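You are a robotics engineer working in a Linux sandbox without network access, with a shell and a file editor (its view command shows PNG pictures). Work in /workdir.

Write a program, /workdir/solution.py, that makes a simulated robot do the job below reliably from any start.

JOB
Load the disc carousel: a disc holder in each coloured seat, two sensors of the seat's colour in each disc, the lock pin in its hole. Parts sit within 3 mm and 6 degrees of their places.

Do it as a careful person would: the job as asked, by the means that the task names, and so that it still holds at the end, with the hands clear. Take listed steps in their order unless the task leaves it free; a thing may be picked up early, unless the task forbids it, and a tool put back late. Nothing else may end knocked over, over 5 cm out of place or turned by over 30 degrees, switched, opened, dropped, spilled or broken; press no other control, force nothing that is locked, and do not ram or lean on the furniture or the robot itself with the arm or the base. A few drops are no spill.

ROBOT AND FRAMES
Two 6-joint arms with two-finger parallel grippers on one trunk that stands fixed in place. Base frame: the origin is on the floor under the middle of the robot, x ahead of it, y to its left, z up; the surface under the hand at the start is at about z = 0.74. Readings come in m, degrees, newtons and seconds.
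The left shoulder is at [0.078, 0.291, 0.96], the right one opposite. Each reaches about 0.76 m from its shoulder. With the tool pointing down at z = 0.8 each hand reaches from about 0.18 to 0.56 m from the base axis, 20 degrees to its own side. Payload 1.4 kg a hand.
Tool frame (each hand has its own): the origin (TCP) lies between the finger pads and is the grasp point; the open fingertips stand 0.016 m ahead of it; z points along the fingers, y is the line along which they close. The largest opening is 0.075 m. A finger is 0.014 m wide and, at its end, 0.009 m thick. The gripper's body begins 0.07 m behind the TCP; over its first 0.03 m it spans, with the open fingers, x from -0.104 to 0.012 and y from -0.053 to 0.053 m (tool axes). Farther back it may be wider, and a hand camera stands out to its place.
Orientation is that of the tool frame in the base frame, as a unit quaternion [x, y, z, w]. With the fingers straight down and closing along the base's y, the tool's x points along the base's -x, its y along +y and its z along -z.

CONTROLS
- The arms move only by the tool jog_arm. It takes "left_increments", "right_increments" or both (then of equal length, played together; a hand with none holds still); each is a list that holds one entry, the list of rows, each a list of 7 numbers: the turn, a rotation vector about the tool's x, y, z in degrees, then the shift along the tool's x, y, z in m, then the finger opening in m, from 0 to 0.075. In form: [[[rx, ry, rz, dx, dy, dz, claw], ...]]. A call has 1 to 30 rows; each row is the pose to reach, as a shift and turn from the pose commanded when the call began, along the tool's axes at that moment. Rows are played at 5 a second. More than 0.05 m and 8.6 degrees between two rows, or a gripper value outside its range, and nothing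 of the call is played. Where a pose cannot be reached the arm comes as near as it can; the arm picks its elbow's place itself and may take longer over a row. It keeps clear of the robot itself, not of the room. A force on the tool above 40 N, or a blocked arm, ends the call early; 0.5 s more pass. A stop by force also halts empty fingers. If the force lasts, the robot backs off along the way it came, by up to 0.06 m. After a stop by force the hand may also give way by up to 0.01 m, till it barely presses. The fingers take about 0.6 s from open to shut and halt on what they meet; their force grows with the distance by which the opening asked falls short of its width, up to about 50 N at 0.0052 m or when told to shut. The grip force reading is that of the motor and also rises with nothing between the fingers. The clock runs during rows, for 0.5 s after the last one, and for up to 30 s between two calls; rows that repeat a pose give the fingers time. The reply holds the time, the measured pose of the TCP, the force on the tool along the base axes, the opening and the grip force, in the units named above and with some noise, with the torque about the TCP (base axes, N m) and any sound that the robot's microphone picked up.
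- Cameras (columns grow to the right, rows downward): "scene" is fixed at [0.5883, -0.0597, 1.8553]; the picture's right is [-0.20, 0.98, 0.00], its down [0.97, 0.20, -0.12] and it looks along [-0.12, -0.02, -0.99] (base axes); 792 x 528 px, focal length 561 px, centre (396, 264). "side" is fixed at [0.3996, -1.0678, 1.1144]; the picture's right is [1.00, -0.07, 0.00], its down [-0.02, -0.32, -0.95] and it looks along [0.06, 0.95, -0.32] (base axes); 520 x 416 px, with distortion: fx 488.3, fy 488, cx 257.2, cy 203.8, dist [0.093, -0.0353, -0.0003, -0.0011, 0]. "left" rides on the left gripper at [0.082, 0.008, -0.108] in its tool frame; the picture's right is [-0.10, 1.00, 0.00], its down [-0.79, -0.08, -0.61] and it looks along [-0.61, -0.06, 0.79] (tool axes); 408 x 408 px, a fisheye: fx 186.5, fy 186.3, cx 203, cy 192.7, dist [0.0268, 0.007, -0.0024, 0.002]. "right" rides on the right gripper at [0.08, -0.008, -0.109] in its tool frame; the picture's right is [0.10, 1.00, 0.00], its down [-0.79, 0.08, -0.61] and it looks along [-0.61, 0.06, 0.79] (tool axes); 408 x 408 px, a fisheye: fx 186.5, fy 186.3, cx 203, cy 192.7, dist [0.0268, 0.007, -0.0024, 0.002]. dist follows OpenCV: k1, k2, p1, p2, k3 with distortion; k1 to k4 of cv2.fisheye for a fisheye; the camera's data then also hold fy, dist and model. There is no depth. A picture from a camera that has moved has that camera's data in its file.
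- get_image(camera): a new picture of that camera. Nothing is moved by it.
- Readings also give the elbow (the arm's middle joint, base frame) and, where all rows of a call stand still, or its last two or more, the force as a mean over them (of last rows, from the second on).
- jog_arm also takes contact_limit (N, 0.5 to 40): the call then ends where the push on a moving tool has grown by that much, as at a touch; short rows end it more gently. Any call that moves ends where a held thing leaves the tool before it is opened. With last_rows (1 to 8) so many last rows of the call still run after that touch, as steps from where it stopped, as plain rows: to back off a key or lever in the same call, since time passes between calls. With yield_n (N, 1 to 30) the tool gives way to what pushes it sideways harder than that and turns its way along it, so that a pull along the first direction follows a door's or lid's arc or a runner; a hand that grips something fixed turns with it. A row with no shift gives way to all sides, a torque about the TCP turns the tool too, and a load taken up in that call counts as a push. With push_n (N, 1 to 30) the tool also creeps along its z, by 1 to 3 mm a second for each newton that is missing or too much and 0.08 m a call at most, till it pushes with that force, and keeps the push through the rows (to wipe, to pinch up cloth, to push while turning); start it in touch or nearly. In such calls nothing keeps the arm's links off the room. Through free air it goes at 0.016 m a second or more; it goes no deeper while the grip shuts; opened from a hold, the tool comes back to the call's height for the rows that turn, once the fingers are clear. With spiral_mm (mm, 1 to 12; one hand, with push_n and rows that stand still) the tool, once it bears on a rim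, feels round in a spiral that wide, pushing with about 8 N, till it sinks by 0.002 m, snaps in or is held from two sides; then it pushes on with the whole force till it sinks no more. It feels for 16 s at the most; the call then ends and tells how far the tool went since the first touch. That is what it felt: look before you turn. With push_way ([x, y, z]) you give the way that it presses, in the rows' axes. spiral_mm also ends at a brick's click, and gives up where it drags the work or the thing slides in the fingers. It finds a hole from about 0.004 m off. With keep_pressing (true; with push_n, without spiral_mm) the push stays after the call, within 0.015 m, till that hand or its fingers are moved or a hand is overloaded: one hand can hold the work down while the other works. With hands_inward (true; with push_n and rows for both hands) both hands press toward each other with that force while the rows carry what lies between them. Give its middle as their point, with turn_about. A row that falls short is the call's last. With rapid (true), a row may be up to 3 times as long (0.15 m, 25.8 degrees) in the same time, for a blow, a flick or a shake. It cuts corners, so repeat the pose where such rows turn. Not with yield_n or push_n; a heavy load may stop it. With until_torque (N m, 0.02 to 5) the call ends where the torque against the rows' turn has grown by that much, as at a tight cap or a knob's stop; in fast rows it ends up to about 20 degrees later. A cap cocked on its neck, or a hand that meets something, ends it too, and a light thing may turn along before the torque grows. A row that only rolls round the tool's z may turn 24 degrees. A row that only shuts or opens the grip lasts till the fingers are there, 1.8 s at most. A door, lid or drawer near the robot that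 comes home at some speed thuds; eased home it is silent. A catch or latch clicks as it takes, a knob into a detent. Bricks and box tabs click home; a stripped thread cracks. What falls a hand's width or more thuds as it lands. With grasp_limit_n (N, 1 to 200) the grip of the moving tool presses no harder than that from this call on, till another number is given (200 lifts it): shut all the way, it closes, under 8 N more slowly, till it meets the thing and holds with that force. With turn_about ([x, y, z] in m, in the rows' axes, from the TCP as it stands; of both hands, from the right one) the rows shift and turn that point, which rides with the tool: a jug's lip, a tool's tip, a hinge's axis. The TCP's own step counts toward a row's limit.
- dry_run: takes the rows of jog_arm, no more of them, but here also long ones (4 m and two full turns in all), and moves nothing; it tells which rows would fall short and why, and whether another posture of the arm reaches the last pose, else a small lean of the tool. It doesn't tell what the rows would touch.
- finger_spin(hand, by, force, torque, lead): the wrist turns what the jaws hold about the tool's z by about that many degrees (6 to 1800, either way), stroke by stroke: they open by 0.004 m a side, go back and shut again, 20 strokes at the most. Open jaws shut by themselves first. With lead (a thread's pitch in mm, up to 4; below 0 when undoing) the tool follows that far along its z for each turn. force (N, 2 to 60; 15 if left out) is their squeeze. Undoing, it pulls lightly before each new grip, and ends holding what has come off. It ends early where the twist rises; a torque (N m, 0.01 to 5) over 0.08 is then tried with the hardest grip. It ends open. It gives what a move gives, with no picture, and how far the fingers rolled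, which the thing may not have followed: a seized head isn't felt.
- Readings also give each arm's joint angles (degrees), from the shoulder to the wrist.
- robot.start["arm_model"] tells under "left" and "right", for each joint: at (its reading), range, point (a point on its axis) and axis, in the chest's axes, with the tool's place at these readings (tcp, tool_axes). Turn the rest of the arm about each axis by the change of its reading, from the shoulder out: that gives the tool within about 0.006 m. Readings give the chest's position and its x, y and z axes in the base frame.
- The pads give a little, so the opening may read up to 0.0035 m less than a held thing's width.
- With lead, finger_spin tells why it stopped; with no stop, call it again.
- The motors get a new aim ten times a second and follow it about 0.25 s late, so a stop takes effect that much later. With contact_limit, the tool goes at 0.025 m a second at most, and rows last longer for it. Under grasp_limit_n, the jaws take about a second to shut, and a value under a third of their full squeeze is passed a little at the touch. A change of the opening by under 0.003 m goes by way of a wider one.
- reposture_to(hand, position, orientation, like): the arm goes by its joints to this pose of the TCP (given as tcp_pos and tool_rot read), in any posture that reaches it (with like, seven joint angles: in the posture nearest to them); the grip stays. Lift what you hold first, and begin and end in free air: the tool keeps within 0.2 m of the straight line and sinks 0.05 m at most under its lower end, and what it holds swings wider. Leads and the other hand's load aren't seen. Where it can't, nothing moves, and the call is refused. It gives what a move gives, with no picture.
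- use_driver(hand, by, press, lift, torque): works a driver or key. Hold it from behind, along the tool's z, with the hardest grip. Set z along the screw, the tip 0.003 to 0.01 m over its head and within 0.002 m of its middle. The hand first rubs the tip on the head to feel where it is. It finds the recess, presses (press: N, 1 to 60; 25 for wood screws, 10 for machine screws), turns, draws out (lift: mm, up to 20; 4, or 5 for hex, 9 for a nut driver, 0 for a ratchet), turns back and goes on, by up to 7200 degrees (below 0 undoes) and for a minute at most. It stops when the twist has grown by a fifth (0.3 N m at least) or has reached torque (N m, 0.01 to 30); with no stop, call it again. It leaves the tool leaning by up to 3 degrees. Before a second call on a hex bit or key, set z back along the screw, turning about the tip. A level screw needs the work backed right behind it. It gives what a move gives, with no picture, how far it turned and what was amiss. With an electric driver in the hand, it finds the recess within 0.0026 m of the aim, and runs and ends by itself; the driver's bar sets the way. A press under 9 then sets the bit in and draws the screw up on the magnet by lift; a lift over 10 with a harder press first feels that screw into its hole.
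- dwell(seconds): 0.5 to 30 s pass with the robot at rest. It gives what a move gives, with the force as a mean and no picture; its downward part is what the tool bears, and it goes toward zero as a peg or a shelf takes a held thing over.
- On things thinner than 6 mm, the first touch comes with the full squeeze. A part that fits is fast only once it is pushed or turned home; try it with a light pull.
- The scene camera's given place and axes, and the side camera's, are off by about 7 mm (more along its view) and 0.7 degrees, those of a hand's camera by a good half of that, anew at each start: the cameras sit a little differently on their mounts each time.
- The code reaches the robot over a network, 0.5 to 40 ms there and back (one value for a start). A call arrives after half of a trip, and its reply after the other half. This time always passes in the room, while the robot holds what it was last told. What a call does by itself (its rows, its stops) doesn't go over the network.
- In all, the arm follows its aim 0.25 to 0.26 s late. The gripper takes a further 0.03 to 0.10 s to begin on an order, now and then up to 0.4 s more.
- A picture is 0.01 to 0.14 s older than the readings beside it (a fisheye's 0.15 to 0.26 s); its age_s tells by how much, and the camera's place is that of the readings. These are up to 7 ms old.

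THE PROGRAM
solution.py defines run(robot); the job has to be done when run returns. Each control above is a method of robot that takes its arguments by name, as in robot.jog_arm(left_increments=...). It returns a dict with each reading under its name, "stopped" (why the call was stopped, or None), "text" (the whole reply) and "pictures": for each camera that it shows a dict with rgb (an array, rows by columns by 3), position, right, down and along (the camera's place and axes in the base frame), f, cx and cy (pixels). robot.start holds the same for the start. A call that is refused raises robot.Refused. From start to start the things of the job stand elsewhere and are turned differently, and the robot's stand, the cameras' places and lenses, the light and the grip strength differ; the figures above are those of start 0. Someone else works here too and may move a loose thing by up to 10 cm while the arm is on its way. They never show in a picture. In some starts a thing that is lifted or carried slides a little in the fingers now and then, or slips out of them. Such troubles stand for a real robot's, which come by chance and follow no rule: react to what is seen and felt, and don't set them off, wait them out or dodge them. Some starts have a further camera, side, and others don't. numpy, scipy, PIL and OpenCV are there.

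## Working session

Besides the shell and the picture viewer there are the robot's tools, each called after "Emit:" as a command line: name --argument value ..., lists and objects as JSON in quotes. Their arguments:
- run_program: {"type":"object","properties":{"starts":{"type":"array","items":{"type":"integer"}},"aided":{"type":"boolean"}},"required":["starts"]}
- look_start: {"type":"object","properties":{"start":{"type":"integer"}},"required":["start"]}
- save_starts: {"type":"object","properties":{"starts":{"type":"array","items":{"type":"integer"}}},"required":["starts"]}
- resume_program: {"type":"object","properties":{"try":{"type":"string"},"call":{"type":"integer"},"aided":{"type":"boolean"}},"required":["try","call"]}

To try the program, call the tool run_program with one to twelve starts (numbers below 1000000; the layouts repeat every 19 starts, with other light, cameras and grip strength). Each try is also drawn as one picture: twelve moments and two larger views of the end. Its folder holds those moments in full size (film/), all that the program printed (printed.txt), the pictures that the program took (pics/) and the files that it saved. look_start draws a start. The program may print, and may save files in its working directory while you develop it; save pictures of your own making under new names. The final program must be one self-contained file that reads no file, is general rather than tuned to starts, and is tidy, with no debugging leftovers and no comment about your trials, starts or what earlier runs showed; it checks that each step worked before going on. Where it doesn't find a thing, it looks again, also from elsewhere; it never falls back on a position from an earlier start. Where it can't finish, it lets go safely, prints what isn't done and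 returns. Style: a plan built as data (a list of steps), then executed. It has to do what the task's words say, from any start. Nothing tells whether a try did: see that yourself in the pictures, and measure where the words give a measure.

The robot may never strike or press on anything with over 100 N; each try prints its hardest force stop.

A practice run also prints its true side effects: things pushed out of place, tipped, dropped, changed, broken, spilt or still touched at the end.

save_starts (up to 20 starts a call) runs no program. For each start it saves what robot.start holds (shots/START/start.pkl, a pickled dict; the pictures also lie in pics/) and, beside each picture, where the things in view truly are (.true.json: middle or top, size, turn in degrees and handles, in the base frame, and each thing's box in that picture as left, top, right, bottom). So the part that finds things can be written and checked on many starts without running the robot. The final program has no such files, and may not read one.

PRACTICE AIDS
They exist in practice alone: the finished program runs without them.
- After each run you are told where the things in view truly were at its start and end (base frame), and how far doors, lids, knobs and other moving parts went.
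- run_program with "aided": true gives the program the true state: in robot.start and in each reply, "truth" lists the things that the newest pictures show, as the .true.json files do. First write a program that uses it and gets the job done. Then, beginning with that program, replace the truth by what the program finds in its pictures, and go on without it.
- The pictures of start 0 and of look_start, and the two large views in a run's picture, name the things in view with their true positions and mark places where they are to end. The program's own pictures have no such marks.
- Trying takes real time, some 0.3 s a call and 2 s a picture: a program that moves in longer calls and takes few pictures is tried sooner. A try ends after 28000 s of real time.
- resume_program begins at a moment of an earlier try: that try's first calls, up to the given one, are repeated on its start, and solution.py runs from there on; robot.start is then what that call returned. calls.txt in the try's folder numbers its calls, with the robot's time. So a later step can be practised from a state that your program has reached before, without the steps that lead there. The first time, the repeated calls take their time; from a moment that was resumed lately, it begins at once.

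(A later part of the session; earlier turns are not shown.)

```bash
cd /workdir && cat src/p5_job.py
```

```text
# ---------------------------------------------------------------- the job

@dataclass(eq=False)
class Step:
    """Fits one part: at a frame on the carousel, or on the part of an earlier step, so deep."""
    name: str
    colour: str
    holder: str
    frame: np.ndarray
    depth: float


DISC_STEPS = [Step(f"disc holder in the {seat} seat", "black", None, frame, SEAT_DEPTH)
              for seat, frame in SEATS.items()]
SENSOR_STEPS = [Step(f"{seat} sensor in the {slot} slot", seat, f"disc holder in the {seat} seat", frame, SLOT_DEPTH)
                for seat in ("green", "blue", "purple", "red", "yellow") for slot, frame in SLOTS.items()]
PIN_STEP = Step("lock pin in its hole", "orange", None, LOCK, LOCK_DEPTH)
STEPS = [*DISC_STEPS, *SENSOR_STEPS, PIN_STEP]

# The plan: a method of Job and its arguments. A stage ends with an inspection of the carousel.
PLAN = [("find_carousel",),
        ("scan",),
        ("survey",),
        ("make_room",),
        ("stage", DISC_STEPS),
        ("stage", DISC_STEPS + SENSOR_STEPS),
        ("stage", STEPS)]

# Where a hand looks for the carousel from: ahead of the robot, over the table.
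OVERLOOK = np.array([0.3, 0.0, 0.22])
# Places to look from: x, y towards the arm's own side, z; turn to that side, tilt; opening.
SURVEY = [((-0.10, 0.08, 0.21), 0, 0, 75), ((-0.09, -0.04, 0.17), 65, 5, 75), ((0.0, 0.0, 0.17), 0, 30, 45),
          ((0.0, 0.10, 0.17), -70, 5, 15), ((0.10, 0.22, 0.17), -85, 15, 75), ((-0.08, 0.36, 0.21), 0, 0, 75)]
TABLE_AREA = np.array([(-0.26, -0.62), (0.32, 0.62)])
PLATE_AREA = np.array([(-0.16, -0.16), (0.16, 0.16)])
TOUR = box_points((-120, -480, 0), (140, 480, 0), (2, 5, 1))

# Leeways of a pose: aside, in height, in angle.
ROUGH, CLOSE, FINE = (1.5 * MM, 2.5 * MM, 1.2 * DEG), (MM, 1.5 * MM, 1.2 * DEG), (0.5 * MM, 1.5 * MM, 1.2 * DEG)
POISE, SHAKE = 3.5 * MM, 3 * MM
# At the most: tries at a hole, carries for a step, rounds of a stage, tours of the table.
TRIES, LEGS, ROUNDS, TOURS = 8, 12, 2, 2


def nominal(step):
    """The part of a step, at its place on the carousel."""
    holder = [nominal(other).frame for other in STEPS if other.name == step.holder]
    return Part(step.colour, holder[0] @ step.frame if holder else step.frame)


def resting_spread(view, part, aside, up, yaw):
    """The spread of a resting part, less what only its seeming size could tell."""
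    sizes = np.array([aside, aside, up])
    blind = unit((part.head - view.frame[:3, 3]) / sizes)
    spread = np.diag([*sizes, 0, 0, 0 if part.kind is PIN_KIND and part.upright else yaw])
    spread[:3, :3] -= np.outer(sizes * blind, blind)
    return np.kron(np.eye(2), part.frame[:3, :3].T) @ spread


def held_spread(held, eye):
    """The spread of a part between the fingers. Only a disc is large enough to show its distance."""
    spread = np.zeros((6, 6))
    if held.kind is DISC_KIND:
        spread = np.diag([2 * MM, MM, 2 * MM, 0.3 * DEG, 2 * DEG, 2 * DEG])
    else:
        spread[:3, 0] = 2 * MM * unit(np.cross(Y, held.head - eye))
    return np.kron(np.eye(2), held.frame[:3, :3].T) @ spread


def rise(view, disc):
    """How much higher than thought a disc on the carousel is, by its size in a close view."""
    _, fit = fit_part([(view, view.hidden)], disc.colour, disc.frame, [2 * MM] * 3 + [0, 0, DEG], (4, 3, 2, 1.5), True)
    return fit.steps[2]


def squared(frame, grasp, kind):
    """A part's frame in the tool's once the fingers have shut on it: centred and square between them."""
    pad = pose(position=PAD)
    offset = steps_of(inverse(pad) @ frame @ grasp.frame @ pad)
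    return pad @ nudge(offset * (1, 0, 1, 0, 1, kind is DISC_KIND)) @ inverse(grasp.frame @ pad)


def swung(frame, width):
    """The frame of a sensor that was taken askew: unless held by its corners, it has swung flat or end on."""
    frames = frame @ pose(turn(Z, np.arange(-90, 90) * DEG))
    return frames[np.abs(frames[:, 1, int(width > 15 * MM)]).argmax()] if width < 24.3 * MM else frame


class Search:
    """Where a held part has to seem to be when it truly is at its hole, after the tries that missed."""

    def __init__(self, doubt):
        draws = np.random.default_rng(0).standard_t(4, (3000, 4))
        self.places = 0.45 * MM * draws[:, :3] + draws[:, 3:] * doubt
        self.odds = np.ones(len(draws))

    def chances(self, aims):
        """The chance that a try at each aim goes in, for each of the places."""
        apart = np.linalg.norm((self.places - aims[..., None, :])[..., :2], axis=-1)
        return 0.9 / (1 + (apart / (1.1 * MM)) ** 6)

    def aim(self):
        best = self.places[(self.chances(self.places[:600]) @ self.odds).argmax()]
        return np.average(self.places, 0, self.chances(best) * self.odds)

    def missed(self, aim):
        """A try came to rest on the rim at this place."""
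        level = np.exp(-((aim[2] + 0.3 * MM - self.places[:, 2]) / MM) ** 2)
        self.odds = self.odds * (1 - self.chances(aim)) * (0.03 + level)


class Job:
    def __init__(self, robot):
        self.robot, self.loose, self.fitted, self.surveyed = robot, [], {}, []
        self.tours, self.carries = TOURS, Counter()
        self.arms = [Arm(robot, side) for side in ("left", "right")]
        self.planner = self.scene_frame = None

    @property
    def parts(self):
        return self.loose + list(self.fitted.values())

    def others(self, part):
        return [other for other in self.parts if other is not part]

    def missing(self):
        known = Counter(part.colour for part in self.parts)
        return [colour for colour, sort in SORTS.items() if known[colour] < sort.count]

    def place_of(self, step):
        return self.fitted[step.holder].frame @ step.frame if step.holder else step.frame

    def park(self, but=None):
        for arm in self.arms:
            if arm is not but:
                arm.park()

    def attempt(self, action, *arguments):
        """Do something that may go wrong; tells whether it worked."""
        try:
            action(*arguments)
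        except (Trouble, self.robot.Refused, ValueError, cv2.error) as trouble:
            print(trouble)
            return False
        return True

    # ---- looking

    def picture(self, camera):
        return self.robot.get_image(camera=camera)["pictures"][camera]

    def look(self, arm):
        return arm.look(self.fitted.values())

    def looks_at(self, place, beyond=0.0):
        """Views of a place from above, from three sides. From beyond it, the fingers hide less of its surroundings."""
        arm = min(self.arms, key=lambda arm: np.linalg.norm((arm.shoulder - place)[:2]))
        ahead = unit((place - arm.shoulder) * (1, 1, 0))
        self.park(but=arm)
        for side in (0, 1, -1):
            for back in (0, 0.04, 0.08, 0.12):
                position = place * (1, 1, 0) + (beyond - back) * ahead + 0.07 * side * np.cross(ahead, Z) + 0.165 * Z
                tool = arm.station(position, 45 * DEG * side)
                if self.planner.clearance(arm, tool, WIDEST, self.parts) > 5 * MM:
                    arm.travel(tool)
                    yield self.look(arm)
                    break

    def overlook(self, arm):
        """Look for the carousel with an arm's camera from over the table, or else with the scene camera."""
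        self.park(but=arm)
        if arm:
            arm.travel(arm.station(OVERLOOK))
            carousel, _ = locate_carousel(self.picture(arm.side), 4 * DEG)
        else:
            carousel, self.scene_frame = locate_carousel(self.picture("scene"), 0.0)
        for each in self.arms:
            each.model.carousel = carousel

    def calibrate(self, arm):
        """Calibrate an arm afresh, on the seats and on its own fingers, and note the parts that it sees meanwhile."""
        self.park(but=arm)
        arm.model, arm.trim = Calibration(arm.chain, arm.model.mount, arm.model.carousel), np.eye(4)
        views, widths = [], []
        for (x, y, z), turned, tilt, opening in SURVEY:
            arm.opening = opening * MM
            arm.travel(arm.station(np.array([x, y * arm.outward, z]), turned * arm.outward * DEG, tilt * DEG))
            views.append(self.look(arm))
            widths.append(arm.width)
        if sum(view.located for view in views) < 4:
            raise Trouble(f"the {arm.side} camera doesn't show the seats")
        arm.find_fingers(views, widths)
        arm.park()
        self.surveyed += views
        for view in views:
            self.take_stock(view, view.frame[:2, 3], 0.25)

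    def carousel_cover(self, view):
        return view.cover([PLATE.prism(PLATE_BOTTOM, RING_TOP), *(part.solid for part in self.fitted.values())])

    def lookalikes(self, view, colour):
        """A mask of the seats and the floor, as far as they might pass for parts of a colour."""
        rings = [solid for seat in SEATS if similar(colour, seat) for solid in ring_solids(seat)]
        hub = [HUB.prism(PLATE_TOP, RING_TOP)] * (colour == "black")
        return view.cover(rings + hub + FLOOR_TILES * similar(colour, "yellow"))

    def take_stock(self, view, centre, half):
        """Bring the standing parts up to date with what a view shows of a square of the table."""
        low, high = np.clip([np.subtract(centre, half), np.add(centre, half)], *TABLE_AREA)
        fallen = [part for part in self.loose if not (part.upright and part.on_table)]
        hidden = view.hidden | self.carousel_cover(view) | view.cover([part.solid for part in fallen])
        table = table_colour(view, hidden)
        self.loose = [part for part in self.loose
                      if np.abs(part.frame[:2, 3] - centre).max() > half or not vanished(view, hidden, table, part)]
        found = [part for colour in SORTS
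                 for part in find_parts(view, hidden | self.lookalikes(view, colour), table, colour, low, high)]
        for new in sorted(found, key=lambda part: -part.match):
            if new.match < 0.55:
                break
            old = min(filter(new.may_be, self.loose), key=new.distance, default=None)
            if old is None:
                self.loose.append(new)
            elif old not in fallen and old.view is not view and new.merit > 0.8 * old.merit:
                old.frame = nearest_twin(new.kind, new.frame, old.frame)
                old.colour, old.error, old.match, old.view = new.colour, new.error, new.match, view

    def filled(self, view, place):
        """Whether a view shows a disc's dark top over a seat; an empty seat has much the same outline."""
        hidden = view.hidden | view.cover([part.solid for part in self.parts if part.kind is not DISC_KIND])
        top = moved(place, DISC.prism(DISC_HEIGHT, DISC_HEIGHT) * (0.8, 0.8, 1))
        colours, seen = view.sample(view.project(top)[None], hidden)
        dark = likeness(colours, table_colour(view, view.hidden | self.carousel_cover(view)), "black")
        return dark[seen].sum() > 0.6 * seen.sum()

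    def recognise(self, views, step):
        """Enter the part of a step if some views together show it in its place: as fitted, unless it sits askew."""
        place, small = self.place_of(step), [part.solid for part in self.parts if part.kind is not DISC_KIND]
        if step in DISC_STEPS and not any(self.filled(view, place) for view in views):
            return False
        sights = [(view, view.hidden | view.cover(small)) for view in views]
        frame, fit = fit_part(sights, step.colour, place, [2 * MM] * 3 + [3 * DEG] * 3, (5, 3, 2, 1.5), True)
        turned = fit.steps[3:5] if step is PIN_STEP else fit.steps[3:]
        if fit.share > 0.6 and np.linalg.norm(fit.steps[:3]) < 2.2 * MM and np.linalg.norm(turned) < 4 * DEG:
            self.fitted[step.name] = Part(step.colour, levelled(frame, place))
        elif fit.share > 0.85 and fit.matched > 80:
            self.loose.append(Part(step.colour, frame))
        else:
            return False
        return True

    def strays(self, views, place, half, colour):
        """What views of a square show of unknown parts of a colour, low on the table or high on the plate."""
        known = [part.solid for part in self.parts if colour == "black" or part.kind is not DISC_KIND]
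        obstacles = STATION + [part.obstacle for part in self.parts]
        for heights, area in (((3 * MM, PLATE_TOP), TABLE_AREA), ((PLATE_TOP, 0.1), PLATE_AREA)):
            (low, high), sights = np.clip([place[:2] - half, place[:2] + half], *area), []
            if len(views) < 2 or (high - low).min() < 0.02:
                continue
            for view in views:
                carousel = self.carousel_cover(view)
                hidden = view.hidden | view.cover(known) | self.lookalikes(view, colour)
                hidden |= carousel * (area is TABLE_AREA)
                sights.append((view, hidden, table_colour(view, view.hidden | carousel)))
            for head in find_blobs(sights, colour, low, high, heights):
                if card_gaps(self.planner.card, head[None] * (1, 1, 0)) > 0:
                    yield examine_stray(sights, colour, head, obstacles)

    def hunt(self, place, colours, step=None):
        """Look for parts of some colours round a place, unless a step is done after all; look twice where in doubt."""
        def best(*arguments):
            return max(self.strays(*arguments), key=lambda part: part.match, default=Part(colour, np.eye(4)))

        views = list(self.looks_at(place, 0.04))
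        if step and views and self.recognise(views, step):
            return
        for colour in colours:
            part = best(views, place, 0.2, colour)
            if 0.2 < part.match < 0.8:
                part = best(views + list(self.looks_at(part.head)), part.head, 0.04, colour)
            if part.match > 0.38:
                self.loose.append(part)

    def seek(self):
        """Look for missing parts with the scene camera, and then all over the table."""
        if self.missing():
            self.scan()
        if self.missing() and self.tours:
            for place in sorted(TOUR, key=np.linalg.norm):
                self.attempt(self.hunt, place, self.missing())
                if not self.missing():
                    return
            self.tours -= 1

    def refit(self, view, part, spread, hidden, seated=False, reaches=(5, 3, 2, 1.5)):
        """Fit a part's frame anew to a view."""
        frame, fit = fit_part([(view, hidden)], part.colour, part.frame, spread, reaches, seated)
        if fit.matched >= 8:
            part.frame = frame
        return fit

    def confirm(self, view, part, aside, yaw, extra=(), least=0):
        """Fit a resting part to a view, past whatever stands before it; tells whether the view agrees."""
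        eye = view.frame[:3, 3]
        nearer = [other for other in self.others(part) if other.head[2] > part.head[2] - 15 * MM
                  and np.linalg.norm(other.head - eye) < np.linalg.norm(part.head - eye)]
        hidden = view.hidden | view.cover([other.solid for other in [*nearer, *extra]])
< truncated lines 307-330 >
...or step in STEPS if step.name in self.fitted]
        for step in doubted:
            for view in self.looks_at(nominal(step).head) if step in doubted else ():
                doubted = [other for other in doubted if not self.shows(view, other)]
                if step not in doubted:
                    break
        for step in STEPS:
            if step in doubted or step.holder not in (None, *self.fitted):
                self.fitted.pop(step.name, None)
        if doubted:
            raise Trouble("no longer in place: " + "; ".join(step.name for step in doubted))

    def sight(self, arm, holder=None):
        """Look, and fit the held part and the disc that it goes into; tells whether the part was found."""
        view = self.look(arm)
        if not arm.holding:
            raise Trouble("the part has slipped out of the fingers")
        part, slid = [Part(arm.held.colour, arm.tool @ arm.held.frame) for _ in range(2)]
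        hidden = view.hidden if part.kind is DISC_KIND else view.border
        spread = held_spread(arm.held, arm.mount[:3, 3])
        fit = self.refit(view, part, spread, hidden)
        if fit.share < 0.7:
            wider = self.refit(view, slid, 2 * spread, hidden, reaches=(14, 10, 7, 5, 3, 2, 1.5))
            if wider.share > max(fit.share + 0.15, 0.55):
                part, fit = slid, wider
        arm.held.frame = inverse(arm.tool) @ part.frame
        if holder and not self.confirm(view, holder, 0.4 * MM, DEG, [part]):
            raise Trouble("the disc holder isn't in its seat")
        return fit.share > (0.35 if part.kind is DISC_KIND else 0.15)

    # ---- handling

    def opening(self, arm, tool, width, others):
        """The opening that leaves as much room outside the fingers as inside."""
        spares = np.array([5, 7, 10, 13, 16]) * MM
        gaps = [self.planner.clearance(arm, tool, width + spare, others) for spare in spares]
        return min(width + spares[np.minimum(spares / 2, gaps).argmax()], WIDEST)

    def verify(self, view, part):
        """Fit a loose part to a view, or strike it off."""
        if not (part in self.loose and self.confirm(view, part, 2.5 * MM, 4 * DEG)):
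            self.loose = [other for other in self.loose if other is not part]
            raise Trouble("the part isn't where it was")

    def approach(self, arm, part, grasp):
        """Bring the fingers just over a part, after a look at it and at what stands near it."""
        def cost():
            return self.planner.costs(arm, part.frame[None], [grasp], self.others(part)).item()

        colour, planned = part.colour, cost()
        arm.opening = self.opening(arm, part.frame @ grasp.frame, grasp.width, self.others(part)) * bool(grasp.width)
        arm.travel(arm.within_reach(backed(part.frame @ grasp.frame, HOVER + 15 * MM), 20 * MM))
        view = self.look(arm)
        self.take_stock(view, part.frame[:2, 3], 0.14)
        self.verify(view, part)
        if part.colour != colour or cost() > 1.3 * planned + 2:
            raise Trouble("the part stands otherwise than planned")
        above = max(part.top - moved(part.frame @ grasp.frame, PAD[None])[0, 2], 0) + 13 * MM
        arm.line(arm.within_reach(backed(part.frame @ grasp.frame, above)))
        self.verify(self.look(arm), part)
        arm.settle(arm.within_reach(backed(part.frame @ grasp.frame, above)), ROUGH)

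    def take(self, leg):
        """Shut the fingers on a part."""
        arm, part, grasp = leg.arm, leg.part, skewed(leg.grasp, leg.skew)
        self.approach(arm, part, grasp)
        arm.line(part.frame @ grasp.frame, 5 * MM)
        arm.settle(part.frame @ grasp.frame, CLOSE)
        self.verify(self.look(arm), part)
        if arm.miss(part.frame @ grasp.frame)[2] > 5 * MM:
            raise Trouble("the hand doesn't get down to the part")
        held = inverse(arm.tool) @ part.frame
        arm.grip(0)
        self.loose.remove(part)
        if not (leg.grasp.width - 5 * MM if grasp.square else 4 * MM) < arm.width < leg.grasp.width + 2.5 * MM:
            arm.grip(grasp.width + SPARE)
            raise Trouble("the fingers missed the part")
        arm.held = Part(part.colour, squared(held, leg.grasp, part.kind))
        if part.kind is SENSOR_KIND and not grasp.square:
            arm.held.frame = swung(arm.held.frame, arm.width)

    def drag(self, leg):
        """Draw a part along with the shut fingertips pressed on it; it is left to be looked for anew."""
        arm, part, shift = leg.arm, leg.part, (leg.goal - leg.part.frame)[:3, 3]
        self.approach(arm, part, leg.grasp)
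        self.loose.remove(part)
        self.planner.failures.append((arm, arm.bound_for))
        pressed = lifted(part.frame @ leg.grasp.frame, -10 * MM)
        arm.line(pressed, 4 * MM)
        shifts = np.linspace(0, shift, round(np.linalg.norm(shift) / (5 * MM)))
        arm.follow(arm.reach(pose(position=shifts) @ pressed)[0])
        arm.line(arm.within_reach(lifted(arm.tool, HOVER)))

    def lift(self, arm):
        """Raise a held part. Near the carousel it is first drawn away from the overhanging plate."""
        start, corners = arm.tool, moved(arm.tool, arm.held.solid)
        away, gap = unit(corners.mean(0) * (1, 1, 0)), PLATE.gap(corners).min()
        for room in (12 * MM, 22 * MM):
            foot, height = start, HOVER
            if gap < room and corners[:, 2].min() < PLATE_BOTTOM / 2:
                foot, height = pose(position=5 * MM * Z + (room - gap) * away) @ start, HOVER + 15 * MM
                arm.line(foot, 4 * MM)
            top = arm.within_reach(lifted(foot, height))
            arm.line(top)
            if arm.miss(top)[2] > -19 * MM:
                return
        raise Trouble("the part is caught")

    def push(self, arm, height):
        """Press a held part down for as long as it sinks, and shake it where it stops short of its height zero."""
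        shake = 0.0
        for _ in range(8):
            before = height()
            arm.press(np.clip(before + 4 * MM, 2 * MM, 9 * MM), shake)
            stuck = before - height() < 1.5 * MM
            if height() < MM or stuck and shake:
                return
            shake = SHAKE if stuck else 0.0

    def insert(self, arm, goal, depth, holder):
        """Bring a held part home in a place of some depth; the goal is in the holder's frame, if any."""
        def tool(height, aim=np.zeros(3)):
            return pose(position=aim + height * Z) @ (holder.frame @ goal if holder else goal) @ inverse(held.frame)

        def offset():
            return arm.miss(tool(0), held.frame[:3, 3])

        def sight():
            if not self.sight(arm, holder):
                raise Trouble("the part has turned in the fingers")

        held = arm.held
        arm.travel(arm.within_reach(tool(depth + 22 * MM), 10 * MM))
        sight()
        arm.line(tool(depth + 6 * MM), 5 * MM)
        sight()
        ray = arm.tool[:3, :3] @ unit(held.head - arm.mount[:3, 3])
        search = Search(ray * (0.5 if held.kind is DISC_KIND else 1.5) * MM)
        for _ in range(TRIES):
            foot, aim = held.frame[:3, 3], search.aim()
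            arm.settle(tool(depth, aim), FINE if depth > SEAT_DEPTH else CLOSE, foot, POISE)
            arm.dip((offset() - aim)[2] - depth + 3.5 * MM, foot)
            touched = offset() - depth * Z
            self.push(arm, lambda: offset()[2])
            self.sight(arm, holder)
            height = offset()[2]
            tips = moved(inverse(held.frame), finger_points(FINGER_ROOM, arm.width))[..., 2].min()
            home = min(depth - 3.5 * MM + np.clip(depth - tips, 0, 1.5 * MM), max(4.5 * MM, depth / 3))
            if height < home + max(aim[2], 0):
                return
            if height > depth - 5 * MM:
                search.missed(np.r_[touched[:2], height - depth])
            arm.line(lifted(arm.tool, max(depth + aim[2] - height, 0) + POISE), 4 * MM)
        raise Trouble("the part doesn't go in")

    def release(self, arm, width, place):
        """Let go of a part that rests in a place, and draw back."""
        part = Part(arm.held.colour, levelled(arm.tool @ arm.held.frame, place))
        arm.grip(self.opening(arm, arm.tool, width, self.parts))
        arm.held = None
        arm.line(arm.within_reach(lifted(arm.tool, HOVER)))
        return part

    def set_down(self, leg, place):
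        """Set a held part on the table. One that lies there is left to be looked for anew."""
        def tool(height):
            return lifted(place, height) @ inverse(arm.held.frame)

        arm = leg.arm
        place = levelled(place @ leg.grasp.frame @ arm.held.frame, place)
        arm.travel(arm.within_reach(tool(25 * MM), 10 * MM))
        self.sight(arm)
        arm.line(tool(8 * MM), 5 * MM)
        self.sight(arm)
        arm.settle(tool(5 * MM), ROUGH, arm.held.frame[:3, 3])
        arm.line(tool(-3.5 * MM), 4 * MM)
        self.sight(arm)
        part = self.release(arm, leg.grasp.width, place)
        if part.upright and self.confirm(self.look(arm), part, 2 * MM, 3 * DEG):
            self.loose.append(part)

    def carry(self, leg, step):
        """Carry a part one leg on."""
        arm = leg.arm
        self.park(but=arm)
        if not leg.grasp.width:
            return self.drag(leg)
        self.take(leg)
        self.lift(arm)
        if not leg.last:
            return self.set_down(leg, leg.goal)
        holder = self.fitted.get(step.holder)
        self.insert(arm, inverse(holder.frame) @ leg.goal if holder else leg.goal, step.depth, holder)
        part = self.release(arm, leg.grasp.width, leg.goal)
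        view = self.look(arm)
        if not self.sits(view, part, self.place_of(step)) or part.kind is DISC_KIND and rise(view, part) > 1.7 * MM:
            raise Trouble("the part doesn't sit in its place")
        self.fitted[step.name] = part

    def let_go(self, arm):
        """Lower a held part on whatever is under it, and open the fingers."""
        tools = lifted(arm.tool, -np.arange(0, 0.3, 2 * MM)[:, None])
        corners = moved(tools, arm.held.solid)
        gaps = np.min([*self.planner.gaps(arm, tools, arm.width, arm.width, self.parts), corners[..., 2].min(1),
                       least_gaps(corners, STATION + [part.obstacle for part in self.parts])], 0)
        self.attempt(arm.line, tools[np.argmax(gaps < 2 * MM)], 4 * MM)
        arm.grip(arm.width + 2 * SPARE)

    def transfer(self, leg, step=None):
        """Carry a part. If that goes wrong, empty the hand safely and find out where the part is."""
        arm, count = leg.arm, len(self.parts)
        if not self.attempt(self.carry, leg, step) and (arm.holding or not arm.held):
            self.planner.failures.append((arm, arm.bound_for))
        for place in self.planner.parkings(leg, self.parts) if arm.holding else ():
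            if arm.holding:
                self.attempt(self.set_down, leg, place)
        if arm.holding:
            self.attempt(self.let_go, arm)
        arm.held = None
        if len(self.parts) < count:
            self.attempt(self.hunt, arm.tool[:3, 3], [leg.part.colour], step if leg.last else None)
        self.attempt(self.seek)

    # ---- the plan's actions

    def find_carousel(self):
        """Find the carousel: with the scene camera, and failing that with either hand's."""
        if not any(self.attempt(self.overlook, arm) for arm in (None, None, *self.arms)):
            raise Trouble("the carousel isn't in sight")

    def scan(self):
        """Take stock of the whole table with the scene camera, if that sees the carousel."""
        if self.scene_frame is not None:
            self.park()
            view = View(self.picture("scene"), self.scene_frame)
            view.hidden |= view.cover([solid for arm in self.arms for solid in arm.solids()])
            self.take_stock(view, (0, 0), 1.0)

    def survey(self):
        """Calibrate both arms on the carousel; their views also show the parts and the instruction card."""
        for arm in self.arms:
            if not any(self.attempt(self.calibrate, arm) for _ in range(3)):
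                raise Trouble(f"the {arm.side} arm can't be calibrated")
        self.planner = Planner(self.arms, find_card(self.surveyed))

    def make_room(self):
        """Move parts away that the loaded carousel would shut in."""
        self.attempt(self.seek)
        loaded = [nominal(step) for step in DISC_STEPS + SENSOR_STEPS]
        for part in [part for part in self.loose if part.kind is not DISC_KIND]:
            now, then = [self.planner.takes(part, self.others(part) + more)[1].min() for more in ([], loaded)]
            if then > now + 3 and part in self.loose:
                goal = next(nominal(step).frame for step in STEPS if step.colour == part.colour)
                legs = [leg for leg in self.planner.legs(part, goal, self.parts, -99, loaded) if not leg.last]
                if legs:
                    self.transfer(min(legs, key=lambda leg: leg.cost))

    def fit(self, step):
        """Fit one part, in as many legs as it takes; a part that fell on something goes first."""
        while step.name not in self.fitted and step.holder in (None, *self.fitted) and self.carries[step.name] < LEGS:
            self.carries[step.name] += 1
            parts = [part for part in self.loose if part.colour == step.colour]
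            detour = DETOUR * self.carries[step.name]
            legs = [leg for part in parts for leg in self.planner.legs(part, self.place_of(step), self.parts, detour)]
            if min([leg.cost for leg in legs], default=np.inf) > DRAG_COST + detour + 2:
                legs += [leg for part in parts if part.on_table for leg in self.planner.drags(part, self.parts, detour)]
            if not legs:
                return
            self.transfer(min(legs, key=lambda leg: (leg.part.on_table, leg.cost)), step)

    def stage(self, steps):
        """Go through some steps until an inspection finds them all done; parts left over get a closer look."""
        for _ in range(ROUNDS):
            self.tours = max(self.tours, 1)
            for step in steps:
                self.fit(step)
            if self.attempt(self.inspect) and all(step.name in self.fitted for step in steps):
                return
            wanted = [step.colour for step in steps if step.name not in self.fitted]
            for part in [part for part in self.loose if part.colour in wanted]:
                self.loose.remove(part)
                self.attempt(self.hunt, part.head, [part.colour])
            self.attempt(self.seek)


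def run(robot):
    job = Job(robot)
    for action, *arguments in PLAN:
        if not job.attempt(getattr(job, action), *arguments):
            break
    for arm in job.arms:
        job.attempt(arm.park)
    undone = [step.name for step in STEPS if step.name not in job.fitted]
    print("Not done: " + "; ".join(undone) if undone else "The carousel is loaded and locked.")
```

```bash
cd /workdir && grep -nE "STEP|TAKE|DRAG|DOWN|HUNT|stray|TROUBLE|GAVE|TEXT|RECOG" runs/044_start123/log.txt | cut -c1-220 | sed -n 1,140p
```

```text
1:   5 TROUBLE forced miss
2:   6 TROUBLE forced miss
18:  73  HUNT [-120.0 0.0 0.0] ['green', 'blue'] found []
22:  86  HUNT [140.0 0.0 0.0] ['green', 'blue'] found []
26:  98  HUNT [-120.0 -240.0 0.0] ['green', 'blue'] found []
30: 112  HUNT [-120.0 240.0 0.0] ['green', 'blue'] found []
34: 127   stray gre[115.8 -449.7 29.0]11/0.85
35: 127   stray gre[115.6 -449.4 29.0]12/0.85
36: 127   stray blu[169.6 -396.4 29.0]161/0.81
37: 127   stray blu[169.6 -396.5 29.0]-19/0.83
38: 127   stray blu[169.6 -396.4 29.0]-19/0.82
39: 127  HUNT [140.0 -240.0 0.0] ['green', 'blue'] found ['gre[115.8 -449.7 29.0]11/0.85', 'blu[169.6 -396.5 29.0]-19/0.83']
40: 127 STEP disc holder in the purple seat loose [('bla', 0.81), ('bla', 0.92), ('red', 0.91), ('gre', 0.94), ('pur', 0.91), ('bla', 0.89), ('bla', 0.83), ('bla', 0.64), ('yel', 0.84), ('yel', 0.9), ('pur', 0.96), ('red
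41: 129  TAKE left bla[106.5 245.8 10.8]-16/0.83  tilt 33 w [58.0] pad [0.0 0.0 23.3] skew [0. 0.] cost 6.2 last True
73: 159 STEP disc holder in the red seat loose 15
74: 159  TAKE left bla[-5.1 345.1 10.8]145/0.81  tilt 0 w [58.0] pad [0.0 0.0 18.0] skew [0. 0.] cost 3.8 last True
105: 192 STEP disc holder in the yellow seat loose 14
106: 192  TAKE left bla[-139.7 354.4 10.8]-22/0.81  tilt 0 w [54.3] pad [-1.9 0.0 18.0] skew [0. 0.] cost 3.8 last True
137: 227 STEP disc holder in the green seat loose 13
138: 227  TAKE left bla[9.3 166.3 10.8]-129/0.92  tilt -8 w [58.0] pad [0.0 0.0 21.9] skew [0. 0.] cost 4.1 last True
170: 261 STEP disc holder in the blue seat loose 12
171: 261  TAKE left bla[130.2 155.2 10.8]88/0.88  tilt -24 w [58.0] pad [0.0 0.0 20.0] skew [0. 0.] cost 8.9 last False
185: 277  DOWN bla[-105.0 195.0 10.8]0/0.00 tilt -24
199: 294  TAKE right bla[-106.3 195.2 10.7]0/0.00  tilt 28 w [58.0] pad [0.0 0.0 23.2] skew [0. 0.] cost 5.3 last True
246: 337 STEP green sensor in the inner slot loose 11
247: 337  TAKE right gre[115.8 -449.7 29.0]11/0.85  tilt -24 w [10.6] pad [0.0 0.0 28.0] skew [0. 0.] cost 2.0 last True
250: 342 TROUBLE the part stands otherwise than planned
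251: 342  TAKE right gre[116.2 -449.0 29.0]8/0.85  tilt 28 w [25.1] pad [0.0 0.0 34.2] skew [0. 0.] cost 2.4 last True
285: 377 STEP green sensor in the outer slot loose 10
286: 377  TAKE right gre[-88.5 -120.7 29.0]111/0.94 ROUGH tilt 33 w [19.0] pad [-2.5 4.3 35.3] skew [0. 0.] cost 11.9 last False
301: 392  DOWN gre[-120.0 150.0 29.0]60/0.00 tilt 33
318: 413  TAKE left gre[-118.0 150.9 29.4]90/0.00  tilt -8 w [25.1] pad [0.0 0.0 32.9] skew [0. 0.] cost 1.6 last True
351: 449 STEP blue sensor in the inner slot loose 9
352: 452  TAKE right blu[-28.1 -504.5 29.0]91/0.80  tilt 16 w [10.6] pad [0.0 0.0 27.6] skew [0. 0.] cost 1.0 last True
385: 487 STEP blue sensor in the outer slot loose 8
386: 487  TAKE right blu[169.6 -396.5 29.0]-19/0.83  tilt 37 w [25.1] pad [0.0 0.0 34.3] skew [0. 0.] cost 7.9 last False
400: 501  DOWN blu[60.0 -300.0 29.0]75/0.00 tilt 37
416: 517  TAKE right blu[60.6 -299.2 29.0]75/0.00  tilt 0 w [25.1] pad [0.0 0.0 32.0] skew [0. 0.] cost 2.4 last True
449: 549 STEP purple sensor in the inner slot loose 7
450: 549  TAKE right pur[-156.3 -169.8 29.0]80/0.95  tilt 33 w [25.1] pad [0.0 0.0 34.3] skew [0. 0.] cost 3.4 last True
486: 580 STEP purple sensor in the outer slot loose 6
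487: 580  TAKE right pur[155.9 -261.0 29.0]124/0.96  tilt 33 w [10.6] pad [0.0 0.0 28.3] skew [0. 0.] cost 7.7 last False
501: 594  DOWN pur[-120.0 -135.0 29.0]60/0.00 tilt 33
518: 610  TAKE right pur[-123.1 -134.1 28.8]60/0.00  tilt 41 w [25.1] pad [0.0 0.0 34.3] skew [0. 0.] cost 4.7 last True
555: 645 STEP red sensor in the inner slot loose 5
556: 645  TAKE right red[-149.0 -56.4 29.0]60/0.82  tilt -16 w [10.6] pad [0.0 7.0 27.6] skew [0. 0.] cost 5.4 last False
571: 660  DOWN red[-120.0 150.0 29.0]75/0.00 tilt -16
585: 679  TAKE left red[-119.6 150.9 29.0]74/0.00  tilt -8 w [25.1] pad [0.0 0.0 32.9] skew [0. 0.] cost 1.2 last True
618: 709 STEP red sensor in the outer slot loose 4
619: 711  TAKE right red[216.1 -241.8 29.0]162/0.92  tilt 45 w [25.1] pad [0.0 0.0 34.2] skew [0. 0.] cost 6.5 last True
656: 747 STEP yellow sensor in the inner slot loose 3
657: 747  TAKE right yel[-159.8 -318.0 29.0]130/0.84  tilt 16 w [10.6] pad [0.0 0.0 27.6] skew [0. 0.] cost 1.0 last True
691: 783 STEP yellow sensor in the outer slot loose 2
692: 783  TAKE right yel[110.0 -119.3 29.0]178/0.90 ROUGH tilt 33 w [24.0] pad [0.0 0.0 35.3] skew [0. 0.] cost 9.1 last False
707: 798  DOWN yel[-120.0 -135.0 29.0]-90/0.00 tilt 33
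708: 799 TEXT {'stopped': 'stopped in row 26 (right hand): the held thing left the tool; the commanded pose is now the measured one', 'stopped in row 26 (right hand)': 'the held thing left the tool; the commanded pose is
709: 800 TROUBLE the right arm was stopped: stopped in row 26 (right hand): the held thing left the tool; the commanded pose is now the measured one
713: 812  HUNT [-58.8 -131.0 199.9] ['yellow'] found []
717: 824  HUNT [-120.0 0.0 0.0] ['yellow'] found []
721: 840   stray yel[201.9 5.8 29.0]155/0.19
722: 840  HUNT [140.0 0.0 0.0] ['yellow'] found []
726: 855   stray yel_[-88.4 -90.7 14.0][-0.0, 1.0, -0.0]/0.16
727: 855   stray yel_[-90.0 -100.0 25.7][-0.0, 1.0, -0.0]/0.37
728: 855   stray yel_[-87.5 -92.4 14.0][-0.0, 1.0, -0.0]/0.24
729: 855   stray yel_[-92.8 -101.4 20.1][0.0, 1.0, 0.0]/0.39
733: 867   stray yel_[-88.7 -92.6 14.0][-0.0, 1.0, -0.0]/0.19
734: 867  HUNT [-120.0 -240.0 0.0] ['yellow'] found []
738: 881  HUNT [-120.0 240.0 0.0] ['yellow'] found []
742: 896  HUNT [140.0 -240.0 0.0] ['yellow'] found []
746: 911  HUNT [140.0 240.0 0.0] ['yellow'] found []
750: 925  HUNT [-120.0 -480.0 0.0] ['yellow'] found []
754: 939  HUNT [-120.0 480.0 0.0] ['yellow'] found []
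758: 954  HUNT [140.0 -480.0 0.0] ['yellow'] found []
762: 969  HUNT [140.0 480.0 0.0] ['yellow'] found []
763: 969 GAVE UP ['ora[-152.4 -433.5 33.8]0/0.97']
803: 992  HUNT [-120.0 0.0 0.0] ['yellow'] found []
807:1008   stray yel[203.1 5.7 29.0]151/0.23
811:1021   stray yel[203.1 5.5 29.0]-28/0.23
812:1021  HUNT [140.0 0.0 0.0] ['yellow'] found []
816:1036   stray yel_[-88.8 -94.0 14.0][0.0, 1.0, 0.0]/0.32
817:1036   stray yel_[-92.6 -101.9 21.1][0.0, 1.0, 0.0]/0.40
821:1048   stray yel_[-88.6 -93.0 14.0][-0.0, 1.0, 0.0]/0.22
822:1048  HUNT [-120.0 -240.0 0.0] ['yellow'] found []
826:1062  HUNT [-120.0 240.0 0.0] ['yellow'] found []
830:1077  HUNT [140.0 -240.0 0.0] ['yellow'] found []
834:1092  HUNT [140.0 240.0 0.0] ['yellow'] found []
838:1106  HUNT [-120.0 -480.0 0.0] ['yellow'] found []
842:1120  HUNT [-120.0 480.0 0.0] ['yellow'] found []
846:1135  HUNT [140.0 -480.0 0.0] ['yellow'] found []
850:1150  HUNT [140.0 480.0 0.0] ['yellow'] found []
851:1150 STEP yellow sensor in the outer slot loose 1
852:1150 GAVE UP ['ora[-152.4 -433.5 33.8]0/0.97']
895:1177  HUNT [-120.0 0.0 0.0] ['yellow'] found []
899:1193  HUNT [140.0 0.0 0.0] ['yellow'] found []
903:1208   stray yel_[-88.8 -91.5 14.0][0.0, 1.0, -0.0]/0.24
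904:1208   stray yel_[-89.3 -94.3 14.0][0.0, 1.0, -0.0]/0.35
905:1208   stray yel_[-88.1 -91.0 14.0][-0.0, 1.0, -0.0]/0.19
906:1208   stray yel_[-93.9 -103.3 27.9][0.37, 0.93, -0.05]/0.26
910:1220   stray yel_[-89.0 -93.3 14.0][0.0, 1.0, 0.0]/0.21
911:1220  HUNT [-120.0 -240.0 0.0] ['yellow'] found []
915:1234   stray yel_[-100.4 71.3 55.7][-1.0, -0.0, 0.0]/0.18
916:1234  HUNT [-120.0 240.0 0.0] ['yellow'] found []
920:1249  HUNT [140.0 -240.0 0.0] ['yellow'] found []
924:1264  HUNT [140.0 240.0 0.0] ['yellow'] found []
928:1278  HUNT [-120.0 -480.0 0.0] ['yellow'] found []
932:1292  HUNT [-120.0 480.0 0.0] ['yellow'] found []
936:1307  HUNT [140.0 -480.0 0.0] ['yellow'] found []
940:1322  HUNT [140.0 480.0 0.0] ['yellow'] found []
941:1322 STEP yellow sensor in the outer slot loose 1
942:1322 GAVE UP ['ora[-152.4 -433.5 33.8]0/0.97']
943:1322 STEP lock pin in its hole loose 1
944:1324  TAKE right ora[-152.4 -433.5 33.8]0/0.97  tilt 0 w [22.2] pad [0.0 0.0 39.0] skew [0. 0.] cost 0.9 last True
980:1367  HUNT [-120.0 0.0 0.0] ['yellow'] found []
984:1383   stray yel[203.9 5.7 29.0]154/0.33
988:1396   stray yel[203.0 5.4 29.0]-22/0.18
989:1396  HUNT [140.0 0.0 0.0] ['yellow'] found []
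993:1411   stray yel_[-88.8 -92.7 14.0][-0.0, 1.0, -0.0]/0.29
994:1411   stray yel_[-89.4 -94.7 18.3][0.0, 1.0, -0.0]/0.37
995:1411   stray yel_[-92.1 -100.8 21.5][-0.0, 1.0, 0.0]/0.40
999:1423   stray yel_[-93.6 -102.3 27.1][0.39, 0.92, -0.02]/0.17
1000:1423  HUNT [-120.0 -240.0 0.0] ['yellow'] found []
1004:1437  HUNT [-120.0 240.0 0.0] ['yellow'] found []
1008:1452  HUNT [140.0 -240.0 0.0] ['yellow'] found []
1012:1467  HUNT [140.0 240.0 0.0] ['yellow'] found []
1016:1481  HUNT [-120.0 -480.0 0.0] ['yellow'] found []
1020:1495  HUNT [-120.0 480.0 0.0] ['yellow'] found []
1024:1510  HUNT [140.0 -480.0 0.0] ['yellow'] found []
1028:1525  HUNT [140.0 480.0 0.0] ['yellow'] found []
1069:1536 STEP yellow sensor in the outer slot loose 0
1070:1536 GAVE UP []
1114:1556  HUNT [-120.0 0.0 0.0] ['yellow'] found []
1118:1572   stray yel[202.6 6.0 29.0]153/0.16
1119:1572  HUNT [140.0 0.0 0.0] ['yellow'] found []
1123:1587   stray yel_[-90.2 -101.3 29.7][0.0, 1.0, 0.0]/0.35
1124:1587   stray yel_[-94.3 -103.6 24.2][-0.0, 1.0, 0.0]/0.33
1128:1599   stray yel_[-88.9 -91.8 14.0][0.0, 1.0, 0.0]/0.15
1129:1599  HUNT [-120.0 -240.0 0.0] ['yellow'] found []
1133:1613   stray yel_[-93.3 90.7 57.8][0.0, 1.0, -0.0]/0.19
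1134:1613  HUNT [-120.0 240.0 0.0] ['yellow'] found []
1138:1628  HUNT [140.0 -240.0 0.0] ['yellow'] found []
```

```bash
cd /workdir && cat dev/v4.py dev/fl3.py dev/replay.py dev/lib.py; ls runs/044_start123 | head
```

```text
from lib import *
# v4.py RUN x y z(mm) idx...
V=loadrun(sys.argv[1])[2];P=np.array(list(map(float,sys.argv[2:5])))*MM;ims=[]
for i in map(int,sys.argv[5:]):
    v=V[i];im=crop(v,2,204,centre=(204,204))[1];u=v.project(P[None])[0]*2
    cv2.circle(im,tuple(int(x) for x in u),22,(255,0,255),1);cv2.putText(im,str(i),(3,20),0,0.7,(255,255,0),2);ims.append(cv2.resize(im,None,fx=.7,fy=.7,interpolation=cv2.INTER_AREA))
ims+=[ims[0]*0]*(-len(ims)%3)
sv('a.png',np.vstack([np.hstack(ims[i:i+3]) for i in range(0,len(ims),3)]))
from replay import *
job,LOG,NOTES,V=state('040_92',95)
job.loose=[p for p in job.loose]
print([(p.colour,(p.frame[:2,3]*1000).round()) for p in job.loose if p.colour=='yellow'])
vs=[V[i] for i in (87,91,95)]
for v in vs: v.located=True
for p in job.strays(vs,np.array([-.12,-.24,0]),0.2,'yellow'): print((p.frame[:3,3]*1000).round(),p.upright,round(p.match,2))
from lib import *
import types
def state(run,idx,data=None):
    LOG,NOTES,V=data or loadrun(run);C=[d for k,i,s,d in NOTES if k=='take'][0]['carousel']
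    robot=types.SimpleNamespace(start=LOG[0][2],Refused=KeyError);job=Job(robot)
    for a in job.arms:
        a.model.carousel=C;v=V[max(i for i in V if i<=idx and V[i].side==a.side)]
        a.model.state=v.note['state'];a.mount=v.note['mount'];a.joints=v.note['q']
    p=[dict(l[2]['pictures']['scene']) for l in LOG[1:] if l[0]=='get_image' and l[1]['camera']=='scene'][0]
    p['rgb']=cv2.imdecode(p['rgb'],1)
    job.scene_frame=locate_carousel(p,0)[1];job.planner=Planner(job.arms,find_card([V[i] for i in sorted(V)[:12]]))
    d=[d for k,i,s,d in NOTES if k in('take','hunt') and i<=idx+1][-1]
    job.loose=[Part(c,f) for c,f in d['parts']];job.fitted={k:Part(*x) for k,x in d['fitted'].items()}
    return job,LOG,NOTES,V
import glob,pickle,json,time,sys
for f in sorted(glob.glob('/workdir/src/p[0-9]*.py')): exec(compile(open(f).read(),f,'exec'))
np.set_printoptions(precision=4,suppress=True,linewidth=200)
def sv(n,im): cv2.imwrite('/workdir/tmp/'+n,np.ascontiguousarray(im[...,::-1]) if im.ndim==3 else im)
def truth(s):
    names={}
    for c in ('scene','side','left','right'):
        for t in json.load(open(f'/workdir/shots/{s}/pics/000_{c}.true.json'))['things']: names[(t['name'],tuple(t['centre']))]=t
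    return [tpart(t) for t in names.values()]
def tpart(t):
    n=t['name'];col='black' if 'disc' in n else 'orange' if 'pin' in n else n.split('-')[0]
    F=standing(*t['centre'][:2],t['centre'][2]-t['size'][2]/2,t['yaw']*DEG)
    return Part(col,F)
def big(view,s=3): return cv2.resize(view.lens['rgb'],None,fx=s,fy=s,interpolation=cv2.INTER_CUBIC)
def dots(im,uv,s=3,col=(255,0,255)):
    for u in (uv+.5)*s-.5:
        if np.abs(u).max()<5000: cv2.circle(im,(int(round(u[0]*16)),int(round(u[1]*16))),12,col,-1,cv2.LINE_AA,4)
    return im
def drawpart(im,view,p,s=3,col=(255,0,255),seated=False):
    e=part_edges(p.colour,(inverse(p.frame)@view.frame)[:3,3],seated)
    return dots(im,view.project(moved(p.frame,e[:,0])),s,col)
def loadrun(run):
    if not run.startswith('runs'): run=glob.glob('/workdir/runs/'+run.replace('_','_start'))[0]
    LOG,NOTES=pickle.load(open(run+'/log.pkl','rb'))
    V={}
    for f in glob.glob(run+'/pics*.pkl'):
        for i,b in pickle.load(open(f,'rb')).items(): LOG[i][2]['pictures'][LOG[i][1]['camera']]['rgb']=b
    for k,i,sd,d in NOTES:
        if k=='look':
            pic=dict(LOG[i-1][2]['pictures'][sd]);pic['rgb']=cv2.imdecode(pic['rgb'],1)
            v=View(pic,d['frame']);v.hidden=np.unpackbits(d['hidden']).reshape(v.hidden.shape);v.note=d;v.side=sd;v.refits=[];v.truth=LOG[i-1][2].get('truth');V[i-1]=v
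        if k=='refit' and i-1 in V: V[i-1].refits.append((sd,d))
    return LOG,NOTES,V
def crop(v,s=4,half=60,rings=True,centre=None):
    im=big(v,s);raw=im.copy()
    if rings: dots(im,v.project(seat_edges(v.frame[:3,3])[:,0]),s,(0,255,255))
    for col,d in v.refits: drawpart(im,v,Part(col,d['frame']),s)
    for c in cv2.findContours(cv2.resize(v.hidden,None,fx=s,fy=s,interpolation=cv2.INTER_NEAREST),cv2.RETR_LIST,cv2.CHAIN_APPROX_NONE)[0]: cv2.polylines(im,[c],True,(0,255,0),1)
    c=v.pixels(moved(inverse(v.note['mount']),np.array([[0,0,0.025]])))[0] if centre is None else np.array(centre)
    x,y=(np.clip(c,half,408-half)*s).astype(int)
    return [a[y-half*s:y+half*s,x-half*s:x+half*s] for a in (raw,im)]
calls.txt
film
film.png
log.pkl
log.txt
pics
pics0.pkl
pics1.pkl
pics2.pkl
pics3.pkl
```

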